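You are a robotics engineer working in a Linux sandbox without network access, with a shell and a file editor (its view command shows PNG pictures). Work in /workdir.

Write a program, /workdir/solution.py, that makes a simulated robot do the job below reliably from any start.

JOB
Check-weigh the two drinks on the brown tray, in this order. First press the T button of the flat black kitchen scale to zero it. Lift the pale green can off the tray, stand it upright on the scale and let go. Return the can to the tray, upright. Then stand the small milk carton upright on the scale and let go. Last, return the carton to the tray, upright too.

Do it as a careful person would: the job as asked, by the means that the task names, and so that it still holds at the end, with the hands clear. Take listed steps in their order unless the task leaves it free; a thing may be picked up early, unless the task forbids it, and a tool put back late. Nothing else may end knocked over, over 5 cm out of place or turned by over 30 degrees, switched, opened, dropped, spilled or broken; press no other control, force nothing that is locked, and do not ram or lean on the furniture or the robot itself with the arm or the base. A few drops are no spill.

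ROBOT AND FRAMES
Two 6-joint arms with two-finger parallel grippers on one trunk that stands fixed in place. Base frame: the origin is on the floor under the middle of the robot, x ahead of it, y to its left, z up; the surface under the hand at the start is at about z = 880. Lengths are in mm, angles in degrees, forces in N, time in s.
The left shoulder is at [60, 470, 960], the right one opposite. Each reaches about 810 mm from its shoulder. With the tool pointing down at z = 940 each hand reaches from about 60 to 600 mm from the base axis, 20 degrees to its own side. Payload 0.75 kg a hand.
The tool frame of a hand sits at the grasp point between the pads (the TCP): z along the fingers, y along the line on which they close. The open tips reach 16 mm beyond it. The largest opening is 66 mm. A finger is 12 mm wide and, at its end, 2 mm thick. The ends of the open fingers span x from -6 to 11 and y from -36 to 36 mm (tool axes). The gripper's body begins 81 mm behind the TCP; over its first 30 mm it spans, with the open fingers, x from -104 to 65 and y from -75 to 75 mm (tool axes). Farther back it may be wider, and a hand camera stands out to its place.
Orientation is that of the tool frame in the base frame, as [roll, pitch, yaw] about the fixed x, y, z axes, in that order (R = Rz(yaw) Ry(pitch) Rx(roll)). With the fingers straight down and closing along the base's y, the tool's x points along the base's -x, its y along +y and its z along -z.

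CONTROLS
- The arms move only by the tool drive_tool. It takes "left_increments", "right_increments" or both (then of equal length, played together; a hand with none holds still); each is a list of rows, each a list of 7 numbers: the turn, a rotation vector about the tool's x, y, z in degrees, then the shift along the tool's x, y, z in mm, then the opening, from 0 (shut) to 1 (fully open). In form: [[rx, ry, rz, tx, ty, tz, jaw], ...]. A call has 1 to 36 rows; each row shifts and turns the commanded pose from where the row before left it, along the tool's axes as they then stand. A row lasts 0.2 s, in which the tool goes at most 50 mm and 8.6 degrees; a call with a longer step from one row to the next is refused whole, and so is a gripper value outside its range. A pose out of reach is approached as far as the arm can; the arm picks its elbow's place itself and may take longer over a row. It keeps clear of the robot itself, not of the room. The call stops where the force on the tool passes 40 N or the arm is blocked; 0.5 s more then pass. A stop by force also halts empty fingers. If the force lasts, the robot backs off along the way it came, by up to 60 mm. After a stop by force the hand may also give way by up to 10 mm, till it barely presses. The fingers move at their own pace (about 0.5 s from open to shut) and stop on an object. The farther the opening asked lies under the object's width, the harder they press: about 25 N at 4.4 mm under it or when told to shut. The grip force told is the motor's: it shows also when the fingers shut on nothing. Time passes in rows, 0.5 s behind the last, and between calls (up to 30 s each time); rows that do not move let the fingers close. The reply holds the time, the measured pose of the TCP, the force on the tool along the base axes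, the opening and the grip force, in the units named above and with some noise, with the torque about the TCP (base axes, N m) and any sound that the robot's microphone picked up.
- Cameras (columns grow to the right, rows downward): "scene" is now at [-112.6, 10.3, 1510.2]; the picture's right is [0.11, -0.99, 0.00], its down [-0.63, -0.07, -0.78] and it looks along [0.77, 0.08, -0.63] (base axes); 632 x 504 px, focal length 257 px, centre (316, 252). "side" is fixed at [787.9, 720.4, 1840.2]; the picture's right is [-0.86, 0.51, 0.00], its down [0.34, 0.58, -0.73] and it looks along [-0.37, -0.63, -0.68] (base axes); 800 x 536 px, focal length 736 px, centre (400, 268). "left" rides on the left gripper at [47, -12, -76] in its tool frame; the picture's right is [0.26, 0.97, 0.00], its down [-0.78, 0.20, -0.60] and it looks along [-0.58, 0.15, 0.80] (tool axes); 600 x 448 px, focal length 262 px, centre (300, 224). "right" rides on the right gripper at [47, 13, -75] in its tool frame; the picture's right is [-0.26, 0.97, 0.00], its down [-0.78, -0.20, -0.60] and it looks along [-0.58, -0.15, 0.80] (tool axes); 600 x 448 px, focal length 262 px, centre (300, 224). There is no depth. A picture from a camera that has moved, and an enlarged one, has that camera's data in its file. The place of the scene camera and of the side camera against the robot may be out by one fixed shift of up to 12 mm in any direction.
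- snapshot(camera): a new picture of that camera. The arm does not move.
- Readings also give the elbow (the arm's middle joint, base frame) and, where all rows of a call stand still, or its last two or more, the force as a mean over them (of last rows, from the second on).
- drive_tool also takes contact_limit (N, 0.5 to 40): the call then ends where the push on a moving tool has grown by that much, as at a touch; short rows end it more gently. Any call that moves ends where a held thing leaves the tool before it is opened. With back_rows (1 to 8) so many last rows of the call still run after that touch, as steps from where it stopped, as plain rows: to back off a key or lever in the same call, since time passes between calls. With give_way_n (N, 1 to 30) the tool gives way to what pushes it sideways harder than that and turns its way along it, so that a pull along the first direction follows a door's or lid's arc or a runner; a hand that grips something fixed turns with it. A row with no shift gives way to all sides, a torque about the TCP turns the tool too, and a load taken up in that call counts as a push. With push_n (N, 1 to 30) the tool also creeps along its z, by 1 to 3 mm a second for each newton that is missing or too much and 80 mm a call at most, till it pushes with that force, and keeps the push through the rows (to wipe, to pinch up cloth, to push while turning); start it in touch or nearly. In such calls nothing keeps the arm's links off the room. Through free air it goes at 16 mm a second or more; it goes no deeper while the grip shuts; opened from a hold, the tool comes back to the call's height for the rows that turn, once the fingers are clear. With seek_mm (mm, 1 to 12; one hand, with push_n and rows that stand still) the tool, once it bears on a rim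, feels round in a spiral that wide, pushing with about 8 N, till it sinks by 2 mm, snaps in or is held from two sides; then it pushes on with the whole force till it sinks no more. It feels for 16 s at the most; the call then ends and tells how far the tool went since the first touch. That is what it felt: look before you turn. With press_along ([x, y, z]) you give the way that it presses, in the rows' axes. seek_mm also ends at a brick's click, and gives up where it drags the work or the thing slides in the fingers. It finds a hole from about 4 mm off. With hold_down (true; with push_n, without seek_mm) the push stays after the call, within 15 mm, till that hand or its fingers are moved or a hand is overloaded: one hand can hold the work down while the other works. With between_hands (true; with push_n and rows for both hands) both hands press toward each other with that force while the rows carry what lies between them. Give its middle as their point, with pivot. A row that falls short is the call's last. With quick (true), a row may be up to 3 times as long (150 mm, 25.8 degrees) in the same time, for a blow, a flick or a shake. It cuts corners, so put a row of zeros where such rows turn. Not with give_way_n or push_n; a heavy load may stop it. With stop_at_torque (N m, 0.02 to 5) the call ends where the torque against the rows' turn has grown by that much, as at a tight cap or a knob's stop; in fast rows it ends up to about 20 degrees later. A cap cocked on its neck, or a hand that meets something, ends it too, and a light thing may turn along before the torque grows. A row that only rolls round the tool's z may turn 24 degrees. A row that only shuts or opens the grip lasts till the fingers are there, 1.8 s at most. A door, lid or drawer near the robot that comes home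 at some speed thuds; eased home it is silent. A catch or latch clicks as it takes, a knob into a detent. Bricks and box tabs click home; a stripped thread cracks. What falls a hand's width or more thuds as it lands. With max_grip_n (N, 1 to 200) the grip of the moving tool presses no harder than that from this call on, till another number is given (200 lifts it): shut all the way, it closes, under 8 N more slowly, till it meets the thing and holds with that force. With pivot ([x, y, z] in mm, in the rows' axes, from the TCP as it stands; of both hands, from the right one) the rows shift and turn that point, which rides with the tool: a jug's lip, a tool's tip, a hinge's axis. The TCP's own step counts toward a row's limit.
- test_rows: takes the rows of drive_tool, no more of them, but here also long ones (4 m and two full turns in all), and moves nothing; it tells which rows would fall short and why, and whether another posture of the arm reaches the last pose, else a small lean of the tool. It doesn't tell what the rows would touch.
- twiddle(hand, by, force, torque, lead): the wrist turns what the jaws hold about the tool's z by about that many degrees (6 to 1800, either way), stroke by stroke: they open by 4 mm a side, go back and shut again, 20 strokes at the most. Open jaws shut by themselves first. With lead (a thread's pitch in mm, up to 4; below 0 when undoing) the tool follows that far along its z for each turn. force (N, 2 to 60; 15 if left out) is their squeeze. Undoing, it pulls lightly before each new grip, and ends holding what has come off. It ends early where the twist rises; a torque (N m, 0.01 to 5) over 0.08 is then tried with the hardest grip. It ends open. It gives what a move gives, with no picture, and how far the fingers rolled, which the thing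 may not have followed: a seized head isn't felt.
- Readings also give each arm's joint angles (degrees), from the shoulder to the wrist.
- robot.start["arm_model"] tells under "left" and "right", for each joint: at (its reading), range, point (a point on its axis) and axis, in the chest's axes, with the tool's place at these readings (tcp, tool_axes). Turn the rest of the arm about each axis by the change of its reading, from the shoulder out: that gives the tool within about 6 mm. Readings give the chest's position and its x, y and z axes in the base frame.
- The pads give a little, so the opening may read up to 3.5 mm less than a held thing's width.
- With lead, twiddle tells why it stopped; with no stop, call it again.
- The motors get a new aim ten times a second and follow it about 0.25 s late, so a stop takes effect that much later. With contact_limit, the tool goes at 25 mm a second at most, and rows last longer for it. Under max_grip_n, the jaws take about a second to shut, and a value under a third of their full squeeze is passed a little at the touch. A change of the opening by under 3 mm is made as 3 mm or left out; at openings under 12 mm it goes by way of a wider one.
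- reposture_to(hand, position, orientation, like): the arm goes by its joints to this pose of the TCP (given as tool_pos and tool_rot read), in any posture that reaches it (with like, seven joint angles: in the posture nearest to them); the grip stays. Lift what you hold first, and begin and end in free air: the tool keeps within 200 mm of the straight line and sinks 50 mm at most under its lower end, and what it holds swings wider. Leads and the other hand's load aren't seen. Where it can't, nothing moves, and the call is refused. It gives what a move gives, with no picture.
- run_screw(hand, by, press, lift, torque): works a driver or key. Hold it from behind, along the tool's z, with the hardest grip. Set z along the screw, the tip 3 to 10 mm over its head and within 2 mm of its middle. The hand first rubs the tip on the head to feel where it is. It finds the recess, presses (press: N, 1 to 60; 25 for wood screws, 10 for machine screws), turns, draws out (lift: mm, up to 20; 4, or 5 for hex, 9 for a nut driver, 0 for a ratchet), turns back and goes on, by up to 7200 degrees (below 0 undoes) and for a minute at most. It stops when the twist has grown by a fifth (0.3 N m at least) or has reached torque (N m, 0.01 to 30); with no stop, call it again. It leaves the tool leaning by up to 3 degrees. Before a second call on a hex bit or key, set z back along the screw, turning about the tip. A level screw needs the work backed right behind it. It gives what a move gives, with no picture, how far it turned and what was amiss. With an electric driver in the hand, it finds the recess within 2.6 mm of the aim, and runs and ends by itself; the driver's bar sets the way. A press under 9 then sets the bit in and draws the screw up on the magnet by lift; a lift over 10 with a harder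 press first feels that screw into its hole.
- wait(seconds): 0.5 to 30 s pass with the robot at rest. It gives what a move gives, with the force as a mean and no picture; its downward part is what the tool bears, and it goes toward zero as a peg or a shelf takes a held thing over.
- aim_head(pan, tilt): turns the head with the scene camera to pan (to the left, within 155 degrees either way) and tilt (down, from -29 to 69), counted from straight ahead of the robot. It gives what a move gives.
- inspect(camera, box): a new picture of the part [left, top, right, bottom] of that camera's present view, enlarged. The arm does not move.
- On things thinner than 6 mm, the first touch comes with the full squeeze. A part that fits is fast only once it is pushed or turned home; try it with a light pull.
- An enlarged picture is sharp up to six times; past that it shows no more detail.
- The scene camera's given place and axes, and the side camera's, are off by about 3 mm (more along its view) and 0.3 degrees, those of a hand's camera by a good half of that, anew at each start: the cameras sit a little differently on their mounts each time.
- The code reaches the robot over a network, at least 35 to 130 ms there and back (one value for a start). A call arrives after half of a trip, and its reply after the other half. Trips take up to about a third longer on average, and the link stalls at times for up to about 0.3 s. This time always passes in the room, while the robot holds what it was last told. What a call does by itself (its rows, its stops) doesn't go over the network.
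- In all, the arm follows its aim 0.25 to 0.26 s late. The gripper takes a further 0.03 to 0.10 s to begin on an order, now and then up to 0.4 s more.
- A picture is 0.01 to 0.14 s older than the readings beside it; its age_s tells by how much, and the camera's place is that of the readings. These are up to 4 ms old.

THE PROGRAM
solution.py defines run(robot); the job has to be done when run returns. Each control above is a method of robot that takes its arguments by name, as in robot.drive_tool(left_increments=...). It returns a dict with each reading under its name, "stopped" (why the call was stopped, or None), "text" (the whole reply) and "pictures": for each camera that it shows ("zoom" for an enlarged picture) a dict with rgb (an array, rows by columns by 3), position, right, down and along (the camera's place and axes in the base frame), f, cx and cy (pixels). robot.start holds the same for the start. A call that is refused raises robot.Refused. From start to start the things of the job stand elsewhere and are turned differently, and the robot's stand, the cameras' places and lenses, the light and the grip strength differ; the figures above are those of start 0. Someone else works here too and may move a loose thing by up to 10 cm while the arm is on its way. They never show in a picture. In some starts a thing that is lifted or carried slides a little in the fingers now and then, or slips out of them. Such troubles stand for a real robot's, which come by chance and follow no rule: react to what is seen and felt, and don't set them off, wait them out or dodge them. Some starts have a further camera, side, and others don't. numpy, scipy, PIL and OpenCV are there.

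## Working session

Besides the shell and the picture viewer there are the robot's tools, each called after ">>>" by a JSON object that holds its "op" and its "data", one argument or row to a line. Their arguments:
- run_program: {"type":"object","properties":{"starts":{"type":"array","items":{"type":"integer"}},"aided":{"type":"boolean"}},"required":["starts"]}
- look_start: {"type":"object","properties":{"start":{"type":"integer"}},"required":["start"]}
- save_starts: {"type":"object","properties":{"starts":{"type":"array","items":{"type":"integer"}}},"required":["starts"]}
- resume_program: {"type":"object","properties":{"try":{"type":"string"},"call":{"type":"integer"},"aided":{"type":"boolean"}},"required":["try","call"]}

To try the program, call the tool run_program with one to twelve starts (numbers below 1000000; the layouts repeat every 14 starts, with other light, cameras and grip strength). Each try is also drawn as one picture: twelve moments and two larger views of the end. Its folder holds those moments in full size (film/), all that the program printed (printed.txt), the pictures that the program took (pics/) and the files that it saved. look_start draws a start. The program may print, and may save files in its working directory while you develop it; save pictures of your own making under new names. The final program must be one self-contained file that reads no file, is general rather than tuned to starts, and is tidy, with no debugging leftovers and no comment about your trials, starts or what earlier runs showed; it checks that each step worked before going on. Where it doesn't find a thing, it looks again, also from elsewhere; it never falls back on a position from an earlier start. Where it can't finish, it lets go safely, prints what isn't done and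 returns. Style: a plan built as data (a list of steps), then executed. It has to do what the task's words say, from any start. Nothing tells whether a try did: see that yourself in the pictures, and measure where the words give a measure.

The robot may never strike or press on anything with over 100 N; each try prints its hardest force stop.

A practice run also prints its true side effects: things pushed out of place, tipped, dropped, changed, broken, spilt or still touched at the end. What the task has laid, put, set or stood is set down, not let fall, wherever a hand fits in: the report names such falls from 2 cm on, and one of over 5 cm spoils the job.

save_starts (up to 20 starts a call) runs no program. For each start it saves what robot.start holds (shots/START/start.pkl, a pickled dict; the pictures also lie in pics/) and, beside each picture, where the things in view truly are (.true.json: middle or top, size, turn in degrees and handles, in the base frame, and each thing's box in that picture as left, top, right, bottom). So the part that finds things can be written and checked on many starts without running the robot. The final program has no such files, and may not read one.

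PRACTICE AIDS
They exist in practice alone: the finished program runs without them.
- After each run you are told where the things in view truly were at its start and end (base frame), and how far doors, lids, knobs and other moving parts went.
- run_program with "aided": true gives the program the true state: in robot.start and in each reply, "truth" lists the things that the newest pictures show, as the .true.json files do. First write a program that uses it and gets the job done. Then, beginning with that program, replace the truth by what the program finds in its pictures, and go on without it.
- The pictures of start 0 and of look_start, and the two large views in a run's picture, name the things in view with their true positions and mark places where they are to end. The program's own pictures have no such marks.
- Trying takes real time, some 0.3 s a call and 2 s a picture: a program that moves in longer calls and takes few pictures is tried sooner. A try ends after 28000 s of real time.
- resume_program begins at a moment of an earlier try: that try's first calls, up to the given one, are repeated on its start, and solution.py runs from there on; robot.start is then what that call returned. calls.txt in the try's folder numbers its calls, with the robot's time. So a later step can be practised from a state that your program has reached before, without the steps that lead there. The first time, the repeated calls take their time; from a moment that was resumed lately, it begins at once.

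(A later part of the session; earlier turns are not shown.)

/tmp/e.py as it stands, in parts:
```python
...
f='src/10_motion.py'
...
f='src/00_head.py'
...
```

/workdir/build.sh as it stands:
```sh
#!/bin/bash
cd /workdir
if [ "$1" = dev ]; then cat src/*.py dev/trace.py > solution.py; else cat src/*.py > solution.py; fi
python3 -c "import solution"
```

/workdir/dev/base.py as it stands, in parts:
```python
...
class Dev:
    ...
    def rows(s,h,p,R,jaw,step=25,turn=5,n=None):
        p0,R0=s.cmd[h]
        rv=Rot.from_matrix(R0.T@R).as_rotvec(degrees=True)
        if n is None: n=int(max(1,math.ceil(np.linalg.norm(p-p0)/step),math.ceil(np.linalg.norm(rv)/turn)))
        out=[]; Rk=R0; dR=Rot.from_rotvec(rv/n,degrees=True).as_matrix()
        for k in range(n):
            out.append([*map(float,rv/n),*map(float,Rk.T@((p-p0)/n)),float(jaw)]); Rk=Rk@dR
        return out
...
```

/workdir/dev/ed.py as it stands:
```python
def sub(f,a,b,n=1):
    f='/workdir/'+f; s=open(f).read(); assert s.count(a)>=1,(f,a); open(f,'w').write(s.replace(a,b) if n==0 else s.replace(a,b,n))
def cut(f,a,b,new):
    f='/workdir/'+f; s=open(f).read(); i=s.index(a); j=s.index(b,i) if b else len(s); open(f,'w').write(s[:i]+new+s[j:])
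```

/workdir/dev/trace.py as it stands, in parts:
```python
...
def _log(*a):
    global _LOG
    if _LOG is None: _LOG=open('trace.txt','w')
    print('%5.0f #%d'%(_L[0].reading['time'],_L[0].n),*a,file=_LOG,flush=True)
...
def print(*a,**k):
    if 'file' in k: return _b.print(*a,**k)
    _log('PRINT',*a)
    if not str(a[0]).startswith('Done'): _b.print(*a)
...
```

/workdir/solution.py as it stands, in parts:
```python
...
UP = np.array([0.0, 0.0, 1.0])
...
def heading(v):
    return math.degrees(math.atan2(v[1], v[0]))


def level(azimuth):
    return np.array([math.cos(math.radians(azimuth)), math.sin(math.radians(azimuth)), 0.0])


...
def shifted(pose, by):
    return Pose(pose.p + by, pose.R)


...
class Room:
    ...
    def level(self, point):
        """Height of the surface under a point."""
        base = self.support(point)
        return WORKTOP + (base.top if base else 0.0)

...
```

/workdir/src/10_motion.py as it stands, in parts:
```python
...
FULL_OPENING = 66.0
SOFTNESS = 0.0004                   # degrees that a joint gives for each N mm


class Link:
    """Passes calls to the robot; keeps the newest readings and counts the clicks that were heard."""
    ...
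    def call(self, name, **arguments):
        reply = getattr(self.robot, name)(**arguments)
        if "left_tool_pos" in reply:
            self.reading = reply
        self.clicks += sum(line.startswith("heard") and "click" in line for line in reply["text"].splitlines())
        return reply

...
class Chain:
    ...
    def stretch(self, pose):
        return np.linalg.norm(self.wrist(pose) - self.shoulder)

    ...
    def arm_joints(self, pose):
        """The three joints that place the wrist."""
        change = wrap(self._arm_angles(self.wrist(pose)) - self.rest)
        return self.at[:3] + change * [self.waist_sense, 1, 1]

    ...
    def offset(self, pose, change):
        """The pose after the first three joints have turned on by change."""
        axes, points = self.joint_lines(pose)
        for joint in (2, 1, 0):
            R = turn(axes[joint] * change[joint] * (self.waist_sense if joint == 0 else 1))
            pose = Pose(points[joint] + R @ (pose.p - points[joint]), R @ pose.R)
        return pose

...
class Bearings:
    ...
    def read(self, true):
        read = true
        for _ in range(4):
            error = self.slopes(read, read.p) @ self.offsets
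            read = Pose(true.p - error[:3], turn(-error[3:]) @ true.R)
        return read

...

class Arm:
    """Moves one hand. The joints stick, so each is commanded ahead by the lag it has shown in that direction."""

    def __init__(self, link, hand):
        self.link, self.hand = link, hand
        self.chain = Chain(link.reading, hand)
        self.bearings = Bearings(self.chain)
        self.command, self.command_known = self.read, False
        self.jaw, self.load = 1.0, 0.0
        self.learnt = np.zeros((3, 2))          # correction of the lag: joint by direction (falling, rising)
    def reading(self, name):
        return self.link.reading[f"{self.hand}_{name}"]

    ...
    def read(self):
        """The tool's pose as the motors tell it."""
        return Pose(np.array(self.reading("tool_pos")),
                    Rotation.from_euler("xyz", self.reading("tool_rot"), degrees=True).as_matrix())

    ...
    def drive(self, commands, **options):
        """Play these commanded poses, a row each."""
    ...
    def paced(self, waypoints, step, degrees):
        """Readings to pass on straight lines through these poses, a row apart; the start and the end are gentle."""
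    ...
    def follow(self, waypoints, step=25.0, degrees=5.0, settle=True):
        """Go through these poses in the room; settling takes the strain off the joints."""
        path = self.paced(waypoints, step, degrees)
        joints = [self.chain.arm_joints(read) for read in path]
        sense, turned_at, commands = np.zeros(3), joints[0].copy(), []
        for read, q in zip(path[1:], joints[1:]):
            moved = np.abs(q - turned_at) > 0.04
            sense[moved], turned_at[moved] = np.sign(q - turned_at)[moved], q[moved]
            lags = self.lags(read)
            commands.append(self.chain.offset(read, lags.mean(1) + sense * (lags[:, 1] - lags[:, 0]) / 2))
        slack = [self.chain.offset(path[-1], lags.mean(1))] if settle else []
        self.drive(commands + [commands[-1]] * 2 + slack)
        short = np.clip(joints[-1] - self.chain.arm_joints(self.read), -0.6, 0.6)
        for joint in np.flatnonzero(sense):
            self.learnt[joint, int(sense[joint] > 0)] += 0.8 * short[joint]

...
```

```bash
cd /workdir; cp src/10_motion.py dev/10_motion_plain.py; python3 - <<'E'
import sys; sys.path.insert(0,'dev')
from ed import *
sub('src/10_motion.py','''        for read, q in zip(path[1:], joints[1:]):
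            moved = np.abs(q - turned_at) > 0.04
            sense[moved], turned_at[moved] = np.sign(q - turned_at)[moved], q[moved]
            lags = self.lags(read)
            commands.append(self.chain.offset(read, lags.mean(1) + sense * (lags[:, 1] - lags[:, 0]) / 2))
        slack = [self.chain.offset(path[-1], lags.mean(1))] if settle else []
''','''        for read, last, q in zip(path[1:], joints, joints[1:]):
            moved = np.abs(q - turned_at) > 0.04
            sense[moved], turned_at[moved] = np.sign(q - turned_at)[moved], q[moved]
            lags = self.lags(read)
            rest, push = lags.mean(1), sense * (lags[:, 1] - lags[:, 0]) / 2
            changes = [rest + push]
            if self.load and sense[1] < 0 < sense[2] and self.chain.stretch(read) > LONG_STRETCH:
                changes = by_turns(rest, push, q - last)
            commands += [self.chain.offset(read, change) for change in changes]
        slack = [self.chain.offset(path[-1], rest)] if settle else []
''')
sub('src/10_motion.py','''SOFTNESS = 0.0004                   # degrees that a joint gives for each N mm
''','''SOFTNESS = 0.0004                   # degrees that a joint gives for each N mm
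LONG_STRETCH = 565.0                # from the shoulder to the wrist
''')
sub('src/10_motion.py','''class Arm:
''','''def by_turns(rest, push, step):
    """Joint offsets for one step of a nearly straight arm: first the shoulder lifts, then the elbow bends.

    The friction of both at once would be read as a collision.
    """
    slack = rest + push * [1, -IDLE, -IDLE]
    lift, bend = rest + push * [1, 1, -IDLE], rest + push * [1, -IDLE, 1]
    return SEQ(slack, lift, bend, step)


class Arm:
''')
E
cat > dev/exp3.py <<'E'

def run(robot):
    global IDLE,SEQ
    link=Link(robot)
    r=link.call('wait',seconds=0.5)
    st=dict(r); st['arm_model']=robot.start['arm_model']; link.reading=st
    h=Arm(link,'left'); ch=h.chain; h.jaw=0.5; h.load=2.4; base=h.read
    h.command=ch.offset(base,[-0.07,-3.2,1.62]); h.learnt=np.array([[0,0],[-1.55,-1.56],[1.0,1.0]])
    u=level(heading(base.p-ch.shoulder))
    def go(out,up):
        t=shifted(base,out*u+up*UP)
        for _ in range(3):
            short=t.p[2]-h.read.p[2]
            if short>3.5:
                try: h.follow([shifted(h.read,short*UP)],step=7,settle=False)
                except Setback: print('   lift STOP')
        try: h.follow([t],step=7,degrees=3,settle=False); s=''
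        except Setback as e: s='STOP '+str(e)[37:44]
        if out<0: print('   err out %.1f z %.1f'%((h.read.p-t.p)@u,(h.read.p-t.p)[2]),h.learnt[1:].round(1).tolist(),s)
        return s
    E=np.array([0,0,1.0])
    seqs={'2+2':lambda s,l,b,st:[l-st*E]*2+[b]*2,'3+3':lambda s,l,b,st:[l-st*E]*3+[b]*3,
          'gap':lambda s,l,b,st:[l-st*E]*2+[s-st*E]+[b]*2+[s]}
    go(0,10)
    for name,IDLE in (('2+2',0.0),('2+2',0.5),('gap',0.0),('gap',0.5),('3+3',0.5)):
        SEQ=seqs[name]
        for far in (4,12):
            print(name,IDLE,far); go(far,10)
            for k in range(3):
                if not go(-20,10): break
E
cat src/*.py dev/exp3.py > solution.py
```

```text
(no output)
```

>>> {"op": "resume_program", "data": {
  "try": "031_start254",
  "call": 339
}}

```text
start 254: the program ran to its end; ended at 641 s after 90 calls; force stops 54, the hardest at 40 N; side effects: chocolate milk is still touched; picture: runs/039_start254/film.png
truly, at the start (base frame, mm): kitchen scale tare button middle [543.0, -273.0, 899.0], slid to -0.0 (shut 0.0, open 2.0); empty soda can middle [480.0, 120.0, 945.0], turned -90.0 degrees; kitchen scale middle [477.0, -195.0, 889.0], turned 8.0 degrees; mess tray middle [480.0, 170.0, 890.0], turned 0.0 degrees; chocolate milk carton middle [480.0, 250.0, 933.0], turned -90.0 degrees; orange middle [354.0, -685.0, 918.0], turned -39.0 degrees; orange middle [356.0, -782.0, 920.0], turned -171.0 degrees; orange middle [366.0, -610.0, 921.0], turned -101.0 degrees; orange middle [451.0, -708.0, 919.0], turned 135.0 degrees; orange crate middle [440.0, -770.0, 935.0], turned -94.0 degrees; orange middle [335.0, -854.0, 919.0], turned 124.0 degrees; orange middle [453.0, -780.0, 920.0], turned 53.0 degrees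; orange middle [440.0, -628.0, 919.0], turned -52.0 degrees; orange middle [440.0, -865.0, 920.0], turned -141.0 degrees; orange middle [340.0, -941.0, 921.0], turned -107.0 degrees; orange middle [542.0, -617.0, 921.0], turned 125.0 degrees
truly, at the end (base frame, mm): kitchen scale tare button middle [543.0, -273.0, 899.0], slid to -0.0 (shut 0.0, open 2.0); empty soda can middle [424.0, 102.0, 945.0], turned -160.0 degrees; kitchen scale middle [477.0, -195.0, 889.0], turned 8.0 degrees; mess tray middle [480.0, 170.0, 890.0], turned 0.0 degrees; chocolate milk carton middle [443.0, -189.0, 958.0], turned -136.0 degrees; bread bin middle [769.0, -350.0, 972.0], turned 90.0 degrees; orange middle [366.0, -610.0, 921.0], turned -101.0 degrees; orange middle [440.0, -628.0, 919.0], turned -52.0 degrees; orange middle [354.0, -685.0, 918.0], turned -39.0 degrees; bread bin lid middle [835.0, -350.0, 996.0], turned to -0.0 degrees (shut 0.0, open 78.0)
truly, parts that move: kitchen scale tare button slides from 0 (shut) to 2 (open) mm: -0 at the start, -0 to -0 on the way, -0 at the end; bread bin lid turns from 0 (shut) to 78 (open) degrees: -0 at the start, -0 to -0 on the way, -0 at the end
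2+2 0.0 4
   err out 26.3 z 3.5 [[-1.3, -1.8], [1.5, 1.5]] STOP row 7 (
   err out 22.3 z -15.9 [[-1.3, -1.8], [1.5, 1.5]] STOP row 11 
   err out 18.6 z -15.3 [[-1.5, -1.8], [1.0, 1.5]] STOP row 11 
2+2 0.0 12
   err out 31.1 z -11.1 [[-1.6, -1.9], [0.9, 1.5]] STOP row 3 (
   err out 29.7 z -9.4 [[-1.6, -1.7], [0.6, 1.5]] STOP row 3 (
   err out 31.0 z -1.2 [[-1.6, -1.6], [0.6, 1.5]] STOP row 3 (
2+2 0.5 4
   err out 30.4 z -12.1 [[-1.6, -1.6], [0.8, 1.5]] STOP row 16 
   err out 30.2 z -15.0 [[-1.6, -1.8], [1.3, 1.5]] STOP row 3 (
   err out 30.0 z -17.3 [[-1.6, -2.3], [1.8, 1.5]] STOP row 15 
2+2 0.5 12
   lift STOP
   err out 28.2 z -14.6 [[-2.2, -2.8], [1.3, 1.5]] STOP row 4 (
   lift STOP
   lift STOP
   lift STOP
   err out 23.0 z -15.6 [[-2.2, -2.8], [1.3, 1.5]] STOP row 7 (
   lift STOP
   err out 16.5 z -19.0 [[-3.1, -2.8], [1.8, 1.0]] STOP row 3 (
gap 0.0 4
   lift STOP
   lift STOP
   lift STOP
   lift STOP
   lift STOP
   err out 3.7 z -17.6 [[-3.6, -2.8], [1.4, 1.0]] STOP row 3 (
   lift STOP
   lift STOP
   err out -1.8 z -15.9 [[-4.1, -2.8], [1.3, 1.0]] STOP row 3 (
   lift STOP
   lift STOP
   lift STOP
   err out -10.4 z -14.9 [[-4.1, -2.8], [1.3, 1.0]] STOP row 9 (
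gap 0.0 12
   lift STOP
   lift STOP
   err out -15.2 z -7.7 [[-3.6, -2.8], [1.6, 1.0]] STOP row 3 (
   err out -14.6 z -5.9 [[-3.6, -2.6], [1.1, 1.0]] STOP row 10 
   err out -16.1 z 21.1 [[-3.1, -2.6], [0.7, 1.0]] STOP row 27 
gap 0.5 4
   err out -11.6 z 24.5 [[-3.1, -2.6], [0.7, 1.0]] STOP row 9 (
   err out -11.1 z 20.6 [[-3.1, -2.6], [0.7, 1.0]] STOP row 9 (
   err out -11.5 z 12.9 [[-3.1, -2.6], [0.7, 1.0]] STOP row 3 (
gap 0.5 12
   err out 31.5 z -9.7 [[-3.1, -3.0], [1.2, 1.0]] STOP row 9 (
   err out 32.3 z -10.3 [[-3.1, -3.2], [1.2, 1.0]] STOP row 3 (
   err out 31.4 z -5.6 [[-3.1, -3.2], [1.4, 1.0]] STOP row 3 (
3+3 0.5 4
   err out 30.0 z 19.9 [[-3.1, -2.3], [0.6, 1.0]] STOP row 14 
   err out 32.0 z 18.5 [[-3.1, -2.3], [0.6, 1.0]] STOP row 11 
   err out 31.9 z -10.6 [[-3.1, -2.3], [0.6, 1.0]] STOP row 10 
3+3 0.5 12
   err out 29.4 z 3.9 [[-2.6, -1.8], [0.6, 1.0]] STOP row 10 
   err out 28.8 z 1.4 [[-2.6, -1.8], [0.6, 1.0]] STOP row 3 (
   err out 28.6 z -7.5 [[-2.6, -1.8], [0.6, 1.0]] STOP row 12
```

```bash
cd /workdir; cp dev/10_motion_plain.py src/10_motion.py; cat > dev/exp3.py <<'E'

def run(robot):
    link=Link(robot)
    r=link.call('wait',seconds=0.5)
    st=dict(r); st['arm_model']=robot.start['arm_model']; link.reading=st
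    h=Arm(link,'left'); ch=h.chain; h.jaw=0.5; h.load=2.4; base=h.read
    h.command=ch.offset(base,[-0.07,-3.2,1.62]); h.learnt=np.array([[0,0],[-1.35,-1.56],[1.0,1.0]])
    u=level(heading(base.p-ch.shoulder))
    def move(target,slow,ramp):
        path=h.paced([target],7/slow,3/slow)
        joints=[ch.arm_joints(r) for r in path]; sense=np.sign(joints[-1]-joints[0])*(np.abs(joints[-1]-joints[0])>0.04)
        now=ch.arm_joints(h.command)-joints[0]; cmds=[]
        for r in path[1:]:
            lags=h.lags(r); want=lags.mean(1)+sense*(lags[:,1]-lags[:,0])/2
            while np.abs(want-now).max()>ramp:
                now=now+np.clip(want-now,-ramp,ramp); cmds.append(ch.offset(r,now))
            now=want; cmds.append(ch.offset(r,now))
        h.drive(cmds+[cmds[-1]]*2); return len(cmds)
    def go(out,up,how=None):
        t=shifted(base,out*u+up*UP)
        for _ in range(3):
            short=t.p[2]-h.read.p[2]
            if short>3.5:
                try: h.follow([shifted(h.read,short*UP)],step=3,settle=False)
                except Setback: print('   lift STOP')
        try: s=move(t,*how) if how else h.follow([t],step=7,degrees=3,settle=False)
        except Setback as e: s='STOP '+str(e)[37:44]
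        if out<0: print('   err out %.1f z %.1f f %.0f'%((h.read.p-t.p)@u,(h.read.p-t.p)[2],np.linalg.norm(h.reading('ft_force'))),h.learnt[1:].round(1).tolist(),s)
        return 'STOP' in str(s)
    go(0,6)
    for how in ((6,0.1),(3,0.15),(1.5,0.3)):
        for far in (0,4,10):
            print(how,far); go(far,6)
            for k in range(3):
                if not go(-18,6,how): break
E
cat src/*.py dev/exp3.py > solution.py
```

```text
(no output)
```

>>> {"op": "resume_program", "data": {
  "try": "031_start254",
  "call": 339
}}

```text
start 254: the program ran to its end; ended at 647 s after 63 calls; force stops 28, the hardest at 40 N; side effects: chocolate milk is still touched; picture: runs/040_start254/film.png
truly, at the start (base frame, mm): kitchen scale tare button middle [543.0, -273.0, 899.0], slid to -0.0 (shut 0.0, open 2.0); empty soda can middle [480.0, 120.0, 945.0], turned -90.0 degrees; kitchen scale middle [477.0, -195.0, 889.0], turned 8.0 degrees; mess tray middle [480.0, 170.0, 890.0], turned 0.0 degrees; chocolate milk carton middle [480.0, 250.0, 933.0], turned -90.0 degrees; orange middle [354.0, -685.0, 918.0], turned -39.0 degrees; orange middle [356.0, -782.0, 920.0], turned -171.0 degrees; orange middle [366.0, -610.0, 921.0], turned -101.0 degrees; orange middle [451.0, -708.0, 919.0], turned 135.0 degrees; orange crate middle [440.0, -770.0, 935.0], turned -94.0 degrees; orange middle [335.0, -854.0, 919.0], turned 124.0 degrees; orange middle [453.0, -780.0, 920.0], turned 53.0 degrees; orange middle [440.0, -628.0, 919.0], turned -52.0 degrees; orange middle [440.0, -865.0, 920.0], turned -141.0 degrees; orange middle [340.0, -941.0, 921.0], turned -107.0 degrees; orange middle [542.0, -617.0, 921.0], turned 125.0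 degrees
truly, at the end (base frame, mm): kitchen scale tare button middle [543.0, -273.0, 899.0], slid to -0.0 (shut 0.0, open 2.0); empty soda can middle [424.0, 102.0, 945.0], turned -160.0 degrees; kitchen scale middle [477.0, -195.0, 889.0], turned 8.0 degrees; mess tray middle [480.0, 170.0, 890.0], turned 0.0 degrees; chocolate milk carton middle [426.0, -170.0, 960.0], turned -136.0 degrees; orange middle [366.0, -610.0, 921.0], turned -101.0 degrees; bread bin middle [769.0, -350.0, 972.0], turned 90.0 degrees; orange middle [440.0, -628.0, 919.0], turned -52.0 degrees; orange middle [354.0, -685.0, 918.0], turned -39.0 degrees
truly, parts that move: kitchen scale tare button slides from 0 (shut) to 2 (open) mm: -0 at the start, -0 to -0 on the way, -0 at the end; bread bin lid turns from 0 (shut) to 78 (open) degrees: -0 at the start, -0 to -0 on the way, -0 at the end
(6, 0.1) 0
   err out 0.2 z 1.3 f 34 [[-1.5, -1.6], [1.2, 1.5]] 45
(6, 0.1) 4
   err out 22.6 z -2.7 f 31 [[-1.5, -1.5], [1.7, 1.5]] STOP row 22 
   err out 0.1 z -7.7 f 33 [[-1.5, -1.5], [1.7, 1.5]] 75
(6, 0.1) 10
   err out 28.3 z -9.1 f 31 [[-1.7, -1.4], [0.4, 1.5]] STOP row 31 
   lift STOP
   err out 27.1 z -1.0 f 26 [[-1.7, -1.4], [0.9, 1.5]] STOP row 5 (
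   err out 24.8 z -8.9 f 33 [[-1.7, -1.4], [0.9, 1.5]] STOP row 23 
(3, 0.15) 0
   err out 23.1 z 5.2 f 14 [[-1.6, -1.4], [0.9, 1.5]] STOP row 3 (
   err out 20.6 z -3.8 f 1 [[-1.6, -1.4], [0.9, 1.5]] STOP row 17 
   err out 17.3 z -8.0 f 30 [[-1.6, -1.4], [1.3, 1.5]] STOP row 11 
(3, 0.15) 4
   err out 14.8 z -9.6 f 23 [[-1.6, -1.4], [0.7, 1.5]] STOP row 11 
   err out 15.1 z -2.9 f 3 [[-1.6, -1.4], [0.2, 1.5]] STOP row 11 
   err out 12.0 z -13.8 f 30 [[-1.6, -1.4], [0.2, 1.5]] STOP row 21 
(3, 0.15) 10
   err out 27.3 z 11.9 f 33 [[-1.4, -1.9], [1.2, 1.2]] STOP row 13 
   err out 24.2 z -2.2 f 31 [[-1.4, -1.9], [1.2, 1.2]] STOP row 20 
   err out 22.3 z -6.9 f 33 [[-1.4, -1.9], [1.2, 1.2]] STOP row 18 
(1.5, 0.3) 0
   err out 18.9 z -3.3 f 20 [[-1.4, -1.8], [1.1, 1.2]] STOP row 13 
   err out 16.5 z -6.6 f 34 [[-1.4, -1.8], [1.1, 1.2]] STOP row 10 
   err out 14.9 z -11.8 f 32 [[-1.4, -1.6], [0.7, 1.2]] STOP row 12 
(1.5, 0.3) 4
   err out 13.4 z -18.2 f 16 [[-1.4, -1.9], [0.7, 1.2]] STOP row 12 
   err out 9.7 z -4.6 f 13 [[-1.4, -1.6], [1.0, 1.2]] STOP row 12 
   err out 10.7 z -7.2 f 17 [[-1.4, -2.1], [1.5, 1.2]] STOP row 9 (
(1.5, 0.3) 10
   err out 6.4 z 4.8 f 33 [[-1.4, -1.3], [1.1, 1.2]] STOP row 13 
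   err out 5.1 z -4.3 f 33 [[-1.4, -1.3], [1.1, 1.2]] STOP row 12 
   err out 4.1 z -10.6 f 34 [[-1.4, -1.5], [0.9, 1.2]] STOP row 12
```

```bash
cd /workdir; cat > dev/inject2.py <<'E'

import random as _r
_rng=_r.Random(); _st={'n':0}; _call1=Link.call
def _c2(self,name,**kw):
    if 'seed' not in _st: _st['seed']=1; _rng.seed(str(self.robot.start['left_tool_pos']))
    key=[k for k in kw if k.endswith('increments')]
    if name=='drive_tool' and _st['n']<7 and len(kw[key[0]])>3 and 'max_grip_n' not in kw and _rng.random()<0.035:
        _st['n']+=1; rows=kw[key[0]]; kw[key[0]]=rows[:_rng.randrange(1,len(rows)-1)]
        import traceback
        _log('   INJECT stop in',[f.name for f in traceback.extract_stack() if f.name[0] not in '_<'][3:])
        r=_call1(self,name,**kw); r=dict(r,stopped='injected'); return r
    return _call1(self,name,**kw)
Link.call=_c2
E
cat src/*.py dev/trace.py dev/inject2.py > solution.py; python3 -c "import solution"
```

```text
(no output)
```

>>> {"op": "run_program", "data": {
  "starts": [0,1,3,4,7,10],
  "aided": true
}}

```text
start 0: the program ran to its end; ended at 530 s after 416 calls; force stops 0; side effects: none; picture: runs/041_start0/film.png
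truly, at the start (base frame, mm): kitchen scale tare button middle [359.0, -286.0, 899.0], slid to -0.0 (shut 0.0, open 2.0); empty soda can middle [480.0, 70.0, 945.0], turned -90.0 degrees; kitchen scale middle [375.0, -185.0, 889.0], turned -42.0 degrees; mess tray middle [480.0, 120.0, 890.0], turned 0.0 degrees; chocolate milk carton middle [480.0, 200.0, 933.0], turned -90.0 degrees
truly, at the end (base frame, mm): kitchen scale tare button middle [359.0, -286.0, 899.0], slid to -0.0 (shut 0.0, open 2.0); empty soda can middle [477.0, 61.0, 945.0], turned -73.0 degrees; kitchen scale middle [375.0, -185.0, 889.0], turned -42.0 degrees; mess tray middle [480.0, 120.0, 890.0], turned 0.0 degrees; chocolate milk carton middle [451.0, 187.0, 933.0], turned -86.0 degrees; orange middle [366.0, -659.0, 921.0], turned -101.0 degrees; salad spinner crank middle [284.0, 750.0, 947.0], turned to 0.0 degrees (shut 0.0, open 360.0); orange middle [440.0, -678.0, 919.0], turned -52.0 degrees; orange middle [354.0, -735.0, 918.0], turned -39.0 degrees
truly, parts that move: kitchen scale tare button slides from 0 (shut) to 2 (open) mm: -0 at the start, -0 to 2 on the way, -0 at the end; salad spinner crank turns from 0 (shut) to 360 (open) degrees: 0 at the start, 0 to 0 on the way, 0 at the end; third island back left drawer slides from 0 (shut) to 260 (open) mm: 0 at the start, 0 to 0 on the way, 0 at the end; scale platter slides from -1 (shut) to 16 (open) mm: -0 at the start, -0 to -0 on the way, -0 at the end
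Trying again: the right arm was stopped: injected.
Trying again: the right arm was stopped: injected.
Trying again: the right arm was stopped: injected.
Trying again: the right arm was stopped: injected.
Trying again: the right hand does not see the can where it was.

start 1: the program ran to its end; ended at 502 s after 374 calls; force stops 0; side effects: none; picture: runs/041_start1/film.png
truly, at the start (base frame, mm): kitchen scale tare button middle [436.0, -251.0, 899.0], slid to -0.0 (shut 0.0, open 2.0); empty soda can middle [480.0, 120.0, 945.0], turned -90.0 degrees; kitchen scale middle [374.0, -170.0, 889.0], turned 5.0 degrees; mess tray middle [480.0, 170.0, 890.0], turned 0.0 degrees; chocolate milk carton middle [480.0, 250.0, 933.0], turned -90.0 degrees; orange middle [354.0, -685.0, 918.0], turned -39.0 degrees; orange middle [356.0, -782.0, 920.0], turned -171.0 degrees; orange middle [366.0, -610.0, 921.0], turned -101.0 degrees; orange middle [451.0, -708.0, 919.0], turned 135.0 degrees; orange crate middle [440.0, -770.0, 935.0], turned -94.0 degrees; orange middle [440.0, -628.0, 919.0], turned -52.0 degrees; orange middle [453.0, -780.0, 920.0], turned 53.0 degrees; orange middle [335.0, -854.0, 919.0], turned 124.0 degrees; orange middle [440.0, -865.0, 920.0], turned -141.0 degrees; orange middle [542.0, -617.0, 921.0], turned 125.0 degrees; orange middle [340.0, -941.0, 921.0], turned -107.0 degrees
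truly, at the end (base frame, mm): kitchen scale tare button middle [436.0, -251.0, 899.0], slid to -0.0 (shut 0.0, open 2.0); empty soda can middle [479.0, 101.0, 945.0], turned -126.0 degrees; kitchen scale middle [374.0, -170.0, 889.0], turned 5.0 degrees; mess tray middle [480.0, 170.0, 890.0], turned 0.0 degrees; chocolate milk carton middle [482.0, 238.0, 933.0], turned -95.0 degrees; orange middle [366.0, -610.0, 921.0], turned -101.0 degrees; orange middle [440.0, -628.0, 919.0], turned -52.0 degrees; orange middle [354.0, -685.0, 918.0], turned -39.0 degrees
truly, parts that move: kitchen scale tare button slides from 0 (shut) to 2 (open) mm: -0 at the start, -0 to 2 on the way, -0 at the end; third island back left drawer slides from 0 (shut) to 260 (open) mm: 0 at the start, 0 to 0 on the way, 0 at the end; bread bin lid turns from 0 (shut) to 78 (open) degrees: -0 at the start, -0 to -0 on the way, -0 at the end
Trying again: the left arm was stopped: injected.
Trying again: the left arm was stopped: injected.
Trying again: the left arm was stopped: injected.

start 3: the program ran to its end; ended at 460 s after 346 calls; force stops 0; side effects: none; picture: runs/041_start3/film.png
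truly, at the start (base frame, mm): kitchen scale tare button middle [463.0, -124.0, 899.0], slid to -0.0 (shut 0.0, open 2.0); empty soda can middle [480.0, 20.0, 945.0], turned -90.0 degrees; kitchen scale middle [384.0, -189.0, 889.0], turned 97.0 degrees; mess tray middle [480.0, 70.0, 890.0], turned 0.0 degrees; chocolate milk carton middle [480.0, 150.0, 933.0], turned -90.0 degrees
truly, at the end (base frame, mm): kitchen scale tare button middle [463.0, -124.0, 899.0], slid to -0.0 (shut 0.0, open 2.0); empty soda can middle [485.0, 26.0, 945.0], turned -132.0 degrees; kitchen scale middle [384.0, -189.0, 889.0], turned 97.0 degrees; mess tray middle [480.0, 70.0, 890.0], turned 0.0 degrees; chocolate milk carton middle [473.0, 136.0, 933.0], turned -103.0 degrees; salad spinner crank middle [284.0, 700.0, 947.0], turned to 0.0 degrees (shut 0.0, open 360.0); orange middle [366.0, -709.0, 921.0], turned -101.0 degrees
truly, parts that move: kitchen scale tare button slides from 0 (shut) to 2 (open) mm: -0 at the start, -0 to 2 on the way, -0 at the end; salad spinner crank turns from 0 (shut) to 360 (open) degrees: 0 at the start, 0 to 0 on the way, 0 at the end
Trying again: the right arm was stopped: injected.
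Trying again: the right arm was stopped: injected.
Trying again: the left arm was stopped: injected.

start 4: the program ran to its end; ended at 509 s after 390 calls; force stops 0; side effects: none; picture: runs/041_start4/film.png
truly, at the start (base frame, mm): kitchen scale tare button middle [345.0, -69.0, 899.0], slid to -0.0 (shut 0.0, open 2.0); empty soda can middle [480.0, 120.0, 945.0], turned -90.0 degrees; kitchen scale middle [392.0, -160.0, 889.0], turned 175.0 degrees; mess tray middle [480.0, 170.0, 890.0], turned 0.0 degrees; chocolate milk carton middle [480.0, 250.0, 933.0], turned -90.0 degrees
truly, at the end (base frame, mm): kitchen scale tare button middle [345.0, -69.0, 899.0], slid to -0.0 (shut 0.0, open 2.0); empty soda can middle [482.0, 105.0, 945.0], turned -92.0 degrees; kitchen scale middle [392.0, -160.0, 889.0], turned 175.0 degrees; mess tray middle [480.0, 170.0, 890.0], turned 0.0 degrees; chocolate milk carton middle [480.0, 237.0, 933.0], turned -93.0 degrees; orange middle [366.0, -609.0, 921.0], turned -101.0 degrees; orange middle [440.0, -628.0, 919.0], turned -52.0 degrees; orange middle [354.0, -685.0, 918.0], turned -39.0 degrees
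truly, parts that move: kitchen scale tare button slides from 0 (shut) to 2 (open) mm: -0 at the start, -0 to 2 on the way, -0 at the end; third island back left drawer slides from 0 (shut) to 260 (open) mm: 0 at the start, 0 to 0 on the way, 0 at the end
Trying again: the right arm was stopped: injected.

start 7: the program ran to its end; ended at 590 s after 417 calls; force stops 0; side effects: none; picture: runs/041_start7/film.png
truly, at the start (base frame, mm): kitchen scale tare button middle [445.0, -100.0, 899.0], slid to -0.0 (shut 0.0, open 2.0); empty soda can middle [480.0, 20.0, 945.0], turned -90.0 degrees; kitchen scale middle [478.0, -197.0, 889.0], turned 166.0 degrees; mess tray middle [480.0, 70.0, 890.0], turned 0.0 degrees; chocolate milk carton middle [480.0, 150.0, 933.0], turned -90.0 degrees
truly, at the end (base frame, mm): kitchen scale tare button middle [445.0, -100.0, 899.0], slid to -0.0 (shut 0.0, open 2.0); empty soda can middle [484.0, 22.0, 945.0], turned -79.0 degrees; kitchen scale middle [478.0, -197.0, 889.0], turned 166.0 degrees; mess tray middle [480.0, 70.0, 890.0], turned 0.0 degrees; chocolate milk carton middle [394.0, 96.0, 933.0], turned -145.0 degrees; salad spinner crank middle [284.0, 700.0, 947.0], turned to 0.0 degrees (shut 0.0, open 360.0); orange middle [366.0, -709.0, 921.0], turned -101.0 degrees
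truly, parts that move: kitchen scale tare button slides from 0 (shut) to 2 (open) mm: -0 at the start, -0 to 2 on the way, -0 at the end; salad spinner crank turns from 0 (shut) to 360 (open) degrees: 0 at the start, 0 to 0 on the way, 0 at the end; bread bin lid turns from 0 (shut) to 78 (open) degrees: -0 at the start, -0 to -0 on the way, -0 at the end
Trying again: the right arm was stopped: injected.
Trying again: the right arm was stopped: injected.
Trying again: the right arm was stopped: injected.

start 10: the program ran to its end; ended at 637 s after 472 calls; force stops 0; side effects: none; picture: runs/041_start10/film.png
truly, at the start (base frame, mm): kitchen scale tare button middle [429.0, -57.0, 899.0], slid to -0.0 (shut 0.0, open 2.0); empty soda can middle [480.0, 120.0, 945.0], turned -90.0 degrees; kitchen scale middle [352.0, -124.0, 889.0], turned 98.0 degrees; mess tray middle [480.0, 170.0, 890.0], turned 0.0 degrees; chocolate milk carton middle [480.0, 250.0, 933.0], turned -90.0 degrees
truly, at the end (base frame, mm): kitchen scale tare button middle [436.0, -125.0, 899.0], slid to -0.0 (shut 0.0, open 2.0); empty soda can middle [428.0, 109.0, 945.0], turned 178.0 degrees; kitchen scale middle [360.0, -193.0, 889.0], turned 99.0 degrees; mess tray middle [480.0, 170.0, 890.0], turned 0.0 degrees; chocolate milk carton middle [365.0, 237.0, 933.0], turned -77.0 degrees; orange middle [366.0, -609.0, 921.0], turned -101.0 degrees; orange middle [440.0, -628.0, 919.0], turned -52.0 degrees; orange middle [354.0, -685.0, 918.0], turned -39.0 degrees
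truly, parts that move: kitchen scale tare button slides from 0 (shut) to 2 (open) mm: -0 at the start, -0 to 2 on the way, -0 at the end; third island back left drawer slides from 0 (shut) to 260 (open) mm: 0 at the start, 0 to 0 on the way, 0 at the end
Trying again: the left hand does not see the scale where it was.
Trying again: the left arm was stopped: injected.
Trying again: the right arm was stopped: injected.
Trying again: the left arm was stopped: injected.
```

```bash
cd /workdir; for d in runs/041_*; do echo == $d; grep -E "INJECT|PRINT Done" $d/trace.txt | sed "s/'//g; s/run, //; s/persist, //; s/, call\]/]/" | cut -c1-130; done | grep -v -E "Done: (find|take|check)"
```

```text
== runs/041_start0
   49 #34    INJECT stop in [press_once, travel, follow, drive]
   69 #48    INJECT stop in [press_once, g, sink, drive]
   77 #52    INJECT stop in [look_round, clear_off, park, travel, follow, drive]
   95 #66    INJECT stop in [press_once, g, sink, drive]
  111 #76    INJECT stop in [press_once, follow, drive]
  146 #101 PRINT Done: press the T button.
  250 #181 PRINT Done: stand the can on the scale and let go.
  281 #204    INJECT stop in [move_once, carry, goes_well, bring_to, follow, drive]
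  304 #229    INJECT stop in [move_once, carry, goes_well, bring_to, follow, drive]
  342 #258 PRINT Done: return the can to the tray.
  436 #338 PRINT Done: stand the carton on the scale and let go.
  530 #416 PRINT Done: return the carton to the tray.
== runs/041_start1
   48 #31    INJECT stop in [look_round, clear_off, park, travel, follow, drive]
   83 #55 PRINT Done: press the T button.
  100 #64    INJECT stop in [move_once, carry, goes_well, bring_to, follow, drive]
  147 #107    INJECT stop in [move_once, set_down, feel_down, g, sink, drive]
  187 #132 PRINT Done: stand the can on the scale and let go.
  193 #134    INJECT stop in [move_once, take, follow, drive]
  221 #152    INJECT stop in [move_once, carry, goes_well, bring_to, follow, drive]
  286 #203    INJECT stop in [move_once, set_down, follow, drive]
  295 #210 PRINT Done: return the can to the tray.
  313 #220    INJECT stop in [move_once, carry, goes_well, bring_to, follow, drive]
  398 #292 PRINT Done: stand the carton on the scale and let go.
  502 #374 PRINT Done: return the carton to the tray.
== runs/041_start10
  107 #67 PRINT Done: press the T button.
  133 #85    INJECT stop in [move_once, carry, goes_well, bring_to, follow, drive]
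  176 #126    INJECT stop in [move_once, set_down, feel_down, g, sink, drive]
  181 #130    INJECT stop in [look_round, clear_off, feel_down, g, sink, drive]
  184 #133    INJECT stop in [look_round, clear_off, feel_down, g, sink, drive]
  287 #201 PRINT Done: stand the can on the scale and let go.
  358 #257    INJECT stop in [move_once, set_down, feel_down, g, sink, drive]
  389 #277    INJECT stop in [look_round, clear_off, follow, drive]
  402 #285 PRINT Done: return the can to the tray.
  414 #292    INJECT stop in [move_once, take, follow, drive]
  538 #394 PRINT Done: stand the carton on the scale and let go.
  637 #472 PRINT Done: return the carton to the tray.
== runs/041_start3
   80 #51 PRINT Done: press the T button.
  162 #111 PRINT Done: stand the can on the scale and let go.
  162 #111    INJECT stop in [move_once, take, travel, follow, drive]
  229 #165    INJECT stop in [move_once, set_down, feel_down, g, sink, drive]
  232 #167    INJECT stop in [look_round, clear_off, feel_down, g, sink, drive]
  264 #187 PRINT Done: return the can to the tray.
  362 #265 PRINT Done: stand the carton on the scale and let go.
  397 #291    INJECT stop in [move_once, carry, goes_well, bring_to, follow, drive]
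  447 #338    INJECT stop in [move_once, set_down, follow, drive]
  459 #346 PRINT Done: return the carton to the tray.
== runs/041_start4
   29 #19    INJECT stop in [look_round, clear_off, park, travel, follow, drive]
   31 #21    INJECT stop in [look_round, clear_off, park, travel, follow, drive]
   59 #40    INJECT stop in [press_once, follow, drive]
  101 #65 PRINT Done: press the T button.
  134 #88    INJECT stop in [move_once, carry, goes_well, bring_to, follow, drive]
  198 #138 PRINT Done: stand the can on the scale and let go.
  241 #169    INJECT stop in [move_once, carry, goes_well, bring_to, follow, drive]
  249 #178    INJECT stop in [move_once, carry, goes_well, bring_to, follow, drive]
  293 #212 PRINT Done: return the can to the tray.
  320 #230    INJECT stop in [move_once, carry, goes_well, bring_to, follow, drive]
  403 #306 PRINT Done: stand the carton on the scale and let go.
  509 #390 PRINT Done: return the carton to the tray.
== runs/041_start7
   67 #42    INJECT stop in [press_once, g, sink, drive]
   89 #56    INJECT stop in [press_once, follow, drive]
  133 #82 PRINT Done: press the T button.
  168 #106    INJECT stop in [move_once, carry, goes_well, bring_to, follow, drive]
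  194 #129    INJECT stop in [move_once, set_down, feel_down, g, sink, drive]
  213 #141    INJECT stop in [look_round, clear_off, feel_down, g, sink, drive]
  215 #143    INJECT stop in [look_round, clear_off, feel_down, g, sink, drive]
  247 #163 PRINT Done: stand the can on the scale and let go.
  334 #224 PRINT Done: return the can to the tray.
  363 #243    INJECT stop in [move_once, carry, goes_well, bring_to, follow, drive]
  499 #347 PRINT Done: stand the carton on the scale and let go.
  590 #417 PRINT Done: return the carton to the tray.
```

```bash
cd /workdir; ./build.sh; diff -r src src_bak4; awk 'length>120' solution.py | wc -l; grep -n -i -E "truth|open\(|pickle|trial|debug|start [0-9]|imwrite" solution.py; python3 -m pyflakes solution.py 2>&1 | head; cat src/30_vision.py; sed -n 1,36p src/20_shapes.py
```

```text
diff -r src/10_motion.py src_bak4/10_motion.py
200,202c200
<                 # The robot now commands the measured pose, which makes up for most of the mean lag.
<                 self.command = self.chain.offset(self.read, 0.75 * self.lags(self.read).mean(1))
<                 self.command_known = False
---
>                 self.command, self.command_known = self.read, False
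259,260d256
<         if f"{self.hand}_mean force" not in self.link.reading:
<             self.drive([self.command] * 3)
diff -r src/40_plan.py src_bak4/40_plan.py
57,58c57
<     straight = 0.6 * max(0, stretch - 575) + 3 * max(0, stretch - MARGINS[0].reach)
<     return straight + 1.5 * max(0, 26 - bend) + 0.3 * max(0, abs(roll) - 75)
---
>     return 1.5 * max(0, 26 - bend) + 0.3 * max(0, abs(roll) - 75) + 0.6 * max(0, stretch - 575)
0
python3.13: No module named pyflakes
# ---------------------------------------------------------------- pictures

COLOUR_GAIN = 3.0           # edges between hues count for more than edges between shades

Fit = namedtuple("Fit", "pose score seen")


class View:
    """A picture with its camera. Parts of it that are known to be hidden count for nothing."""

    def __init__(self, picture):
        self.rgb = np.ascontiguousarray(picture["rgb"][..., :3])
        self.eye = np.asarray(picture["position"], float)
        self.axes = np.array([picture["right"], picture["down"], picture["along"]], float)
        self.f, self.centre = picture["f"], np.array([picture["cx"], picture["cy"]])
        self.free = np.ones(self.rgb.shape[:2], np.float32)
        self._fields = {}

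    def move(self, frame):
        """Take the camera's place as given in this frame, and go over to the frame that this one is given in."""
        self.eye, self.axes = frame.p + frame.R @ self.eye, self.axes @ frame.R.T

    def project(self, points):
        v = (points - self.eye) @ self.axes.T
        return self.centre + self.f * v[..., :2] / np.maximum(v[..., 2:], 1.0)

    def mm_per_pixel(self, point):
        return max((point - self.eye) @ self.axes[2], 20.0) / self.f

    def outline(self, points, grow=0):
        """Mask of the convex hull of these points."""
        mask = np.zeros(self.free.shape, np.uint8)
        hull = cv2.convexHull(np.clip(self.project(points) - 0.5, -9000, 9000).round().astype(np.int32))
        cv2.fillConvexPoly(mask, hull, 1)
        if grow:
            cv2.polylines(mask, [hull], True, 1, 2 * int(grow))
        return mask > 0

    def hide(self, points, grow=4):
        self.free[self.outline(points, grow)] = 0

    @staticmethod
    def sample(image, pixels):
        flat = pixels.reshape(-1, 2).astype(np.float32) - 0.5
        rows = np.pad(flat, ((0, -len(flat) % 1024), (0, 0))).reshape(-1, 1024, 2)
        values = cv2.remap(image, rows, None, cv2.INTER_LINEAR, borderValue=0)
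        return values.reshape(-1, *image.shape[2:])[:len(flat)].reshape(*pixels.shape[:-1], *image.shape[2:])

    def field(self, blur):
        """Direction of the edge at each pixel, as a doubled angle; its length is near 1 at any clear edge."""
        blur = 2 ** (round(2 * math.log2(max(blur, 0.7))) / 2)
        if blur not in self._fields:
            if not self._fields:
                image = cv2.GaussianBlur(np.log(self.rgb.astype(np.float32) + 25), (0, 0), 1.0)
                image += COLOUR_GAIN * cv2.GaussianBlur(image - image.mean(2, keepdims=True), (0, 0), 0.8)
                gx, gy = cv2.Sobel(image, -1, 1, 0, scale=1 / 8), cv2.Sobel(image, -1, 0, 1, scale=1 / 8)
                xx, yy, xy = (gx * gx).sum(2), (gy * gy).sum(2), (gx * gy).sum(2)
                size = np.sqrt(xx + yy) + 1e-6
                self._fields[0] = np.dstack([xx - yy, 2 * xy]) / (size * (size + 0.05))[..., None]
            self._fields[blur] = cv2.GaussianBlur(self._fields[0], (0, 0), blur) * math.hypot(1, blur / 1.6)
        return self._fields[blur]

    def normals(self, points, ways):
        """Where these edge points appear, and the direction across each edge."""
        pixels = self.project(points)
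        along = self.project(points + 0.1 * ways) - pixels + 1e-9
        return pixels, unit(along[..., ::-1] * [1, -1])

    def agreement(self, pixels, normals, blur):
        nx, ny = normals[..., 0], normals[..., 1]
        field = self.sample(self.field(blur), pixels)
        match = field[..., 0] * (nx * nx - ny * ny) + field[..., 1] * 2 * nx * ny
        return np.tanh(match) * self.sample(self.free, pixels)


def placed(edges_of, pose, view):
    edges = edges_of(pose.R.T @ (view.eye - pose.p))
    return Edges(edges.points @ pose.R.T + pose.p, edges.ways @ pose.R.T, edges.weights)


def hull_of(shape, pose):
    return shape.hull @ pose.R.T + pose.p


def gap(points, drink, pose):
    """Distance from the nearest of these points to a drink."""
    return drink.distance((points - pose.p) @ pose.R).min()


def grid(*axes):
    """All points of a lattice; each axis is given as (half extent, step)."""
    return np.array(list(itertools.product(*(np.arange(-(h // s) * s, h + 1e-6, s) for h, s in axes))))


def shift_scores(view, edges_of, pose, shifts, blur_mm, least_seen=0.35):
    """How well the edges agree with the picture for each shift of the pose."""
    edges = placed(edges_of, pose, view)
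    every = max(1, round(len(edges.points) / 160))
    points, ways, weights = (column[::every] for column in edges)
    normals = view.normals(points, ways)[1]
    pixels = view.project((points + shifts[:, None]).astype(np.float32))
    agreement = view.agreement(pixels, normals, blur_mm / view.mm_per_pixel(points.mean(0)))
    return agreement @ weights / np.maximum(view.sample(view.free, pixels) @ weights, least_seen * weights.sum())


def refine(view, edges_of, pose, slack, reach_mm=5.0):
    """Pull the edges onto the picture's. Slack is how far the pose may be out: three shifts and three turns."""
    first, slack = pose, np.maximum(slack, 1e-3)
    scale = view.mm_per_pixel(placed(edges_of, pose, view).points.mean(0))
    for reach in np.geomspace(max(reach_mm / scale, 3.0), 2.5, 8):
        edges = placed(edges_of, pose, view)
        pivot = edges.points.mean(0)
        pixels, normals = view.normals(edges.points, edges.ways)
        offsets = np.linspace(-reach, reach, 25)
        across = view.agreement(pixels[:, None] + offsets[:, None] * normals[:, None], normals[:, None], reach / 5)
        across = np.maximum(across, 0) * (1 - 0.5 * (offsets / reach) ** 2)
        best = across.argmax(1)
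        strength, miss = across.max(1), offsets[best]
        moves = [np.tile(axis, (len(pixels), 1)) for axis in np.eye(3)]
        moves += [np.cross(np.radians(axis), edges.points - pivot) for axis in np.eye(3)]
        slopes = np.stack([np.sum((view.project(edges.points + 0.1 * m) - pixels) * normals, 1) * 10 for m in moves], 1)
        drift = np.r_[pivot - (first.p + first.R @ pose.R.T @ (pivot - pose.p)), turn_of(pose.R @ first.R.T)]
        step = np.zeros(6)
        for _ in range(4):
            weights = edges.weights * strength ** 2 / (1 + ((miss - slopes @ step) / (0.3 * reach)) ** 2) ** 2
            weights = weights / (1 + reach / 3)
            step = np.linalg.solve(slopes.T @ (slopes * weights[:, None]) + np.diag(slack ** -2.0),
                                   slopes.T @ (weights * miss) - drift / slack ** 2)
        R = turn(step[3:])
        pose = Pose(pivot + step[:3] + R @ (pose.p - pivot), R @ pose.R)
    return judged(view, edges_of, pose)


def judged(view, edges_of, pose):
    """The pose with the agreement of its edges, and the share of them that is in view."""
    edges = placed(edges_of, pose, view)
    pixels, normals = view.normals(edges.points, edges.ways)
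    seen = view.sample(view.free, pixels) @ edges.weights
    blur = max(1.0, 0.4 / view.mm_per_pixel(edges.points.mean(0)))
    score = view.agreement(pixels, normals, blur) @ edges.weights / max(seen, 1e-6)
    return Fit(pose, score, seen / edges.weights.sum())


def search(view, edges_of, guesses, shifts, slack, blur_mm, tries=4):
    """Best fit near any of the guessed poses, shifted by any of the shifts."""
    scores = np.array([shift_scores(view, edges_of, guess, shifts, blur_mm) for guess in guesses])
    fits = []
    for _ in range(tries):
        which, where = np.unravel_index(scores.argmax(), scores.shape)
        fits.append(refine(view, edges_of, shifted(guesses[which], shifts[where]), slack, 2.5 * blur_mm))
        scores[:, np.linalg.norm(shifts - shifts[where], axis=1) < 4 * blur_mm] = -1
    return max(fits, key=lambda fit: fit.score * min(1.0, fit.seen / 0.35))


def finger_edges(width):
    def edges(_):
        outlines = [finger_outline(side, width) for side in (1, -1)]
        return joined([line(a, b, pitch=pitch) for outline in outlines
                       for a, b, pitch in zip(outline, outline[1:], (2.0, 0.7, 2.0))])
    return edges


def mount_error(picture, tool, width):
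    """Where the hand's camera truly sits against the fingers: a shift in the tool frame, and its score."""
    fit = search(View(picture), finger_edges(width), [tool], grid((5, 1), (5, 1), (6, 1.5)) @ tool.R.T,
                 [5, 5, 5, 0, 0, 0], 0.6, tries=2)
    return tool.R.T @ (tool.p - fit.pose.p), fit.score


def hide_fingers(view, width):
    for side in (1, -1):
        outline = finger_outline(side, width)
        roots = outline[[0, 3]] + 0.25 * (outline[[0, 3]] - outline[[1, 2]])
        view.hide(np.concatenate([outline, roots, roots + [0, 40 * side, 0]]))


def expected_fit(pose):
    """A stand-in for the last fit of a drink that has only just been gripped."""
    return Fit(pose, 1.0, 0.5)


def in_fingers(view, drink, last):
    """How a held drink sits, in the tool frame. It may have slid and swung round the pinch since the last fit."""
    pinch, up = np.array([0.0, 0.0, drink.pinch_depth]), last.pose.R[:, 2]
    outward = np.cross([0, 1, 0], up)

    def settled(pose, reach):
        return refine(view, drink.edges, pose, [4, 1.5, 4, 2, 4, 2], reach)

    def possible(pose):
        return gap(view.eye, drink, pose) > 12

    def merit(fit):
        """Edges that leave the picture count against a fit; so does any move, and an upward one most."""
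        moves = hull_of(drink, fit.pose) - hull_of(drink, last.pose)
        doubt = 0.02 * (fit is not stayed) + 0.002 * np.linalg.norm(moves, axis=1).mean()
        return fit.score * min(1.0, fit.seen / last.seen) - doubt - 0.01 * max(0.0, (moves @ up).mean() - 1)

    stayed = judged(view, drink.edges, last.pose)
    fits = [stayed, settled(last.pose, 2.0), settled(last.pose, 3.5)]
    if stayed.score < last.score - 0.04:
        swings = [turn([0, angle, 0]) for angle in range(-30, 31, 2)]
        guesses = [Pose(pinch + R @ (last.pose.p - pinch) + out * outward, R @ last.pose.R)
                   for R in swings for out in range(-15, 16, 5)]
        guesses = list(filter(possible, guesses))
        shifts = np.array([out * outward - down * up for out in range(-2, 3) for down in range(-6, 41)])
        scores = np.array([shift_scores(view, drink.edges, guess, shifts, 0.6, last.seen) for guess in guesses])
        axes = np.array([[guess.p, guess.p + drink.height * guess.R[:, 2]] for guess in guesses])
        ends = axes[:, None] + shifts[:, None]
        scores -= 0.002 * np.linalg.norm(ends - [last.pose.p, last.pose.p + drink.height * up], axis=-1).mean(-1)
        for _ in range(10):
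            which, where = np.unravel_index(scores.argmax(), scores.shape)
            fits.append(settled(shifted(guesses[which], shifts[where]), 1.5))
            scores[np.linalg.norm(ends - ends[which, where], axis=-1).max(-1) < 5] = -1
    return max((fit for fit in fits if fit is stayed or possible(fit.pose)), key=merit)
# ---------------------------------------------------------------- shapes
# Each shape has its origin in the middle of its foot. edges(eye) gives the points of the edges that an eye
# at that place (in the shape's own frame) sees, with their directions and weights.

Edges = namedtuple("Edges", "points ways weights")


def line(a, b, weight=1.0, pitch=3.0):
    a, b = np.asarray(a, float), np.asarray(b, float)
    n = max(2, round(np.linalg.norm(b - a) / pitch))
    points = a + (b - a) * ((np.arange(n) + 0.5) / n)[:, None]
    return Edges(points, np.tile(unit(b - a), (n, 1)), np.full(n, weight))


def arc(centre, radius, middle=0.0, half=180.0, weight=1.0, pitch=3.0):
    n = max(2, round(radius * math.radians(2 * half) / pitch))
    a = np.radians(middle + half * ((2 * np.arange(n) + 1) / n - 1))
    points = np.asarray(centre, float) + radius * np.stack([np.cos(a), np.sin(a), 0 * a], 1)
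    return Edges(points, np.stack([-np.sin(a), np.cos(a), 0 * a], 1), np.full(n, weight))


def joined(parts):
    return Edges(*(np.concatenate(column) for column in zip(*parts)))


def rounded_outline(half_x, half_y, radius, eye, near_z, z, pitch):
    """Outline of a slab: its top edge at z, but on the sides that face the eye its lower edge at near_z."""
    x, y = half_x - radius, half_y - radius
    parts = [line([half_x, -y, z], [half_x, y, z], pitch=pitch), line([x, half_y, z], [-x, half_y, z], pitch=pitch),
             line([-half_x, y, z], [-half_x, -y, z], pitch=pitch), line([-x, -half_y, z], [x, -half_y, z], pitch=pitch)]
    for sx, sy in itertools.product((1, -1), repeat=2):
        parts.append(arc([sx * x, sy * y, z], radius, heading([sx, sy]), 45, pitch=pitch))
    rim = joined(parts)
    rim.points[np.sum(np.cross(rim.ways, UP) * (eye - rim.points), 1) > 0, 2] = near_z
    return rim
```

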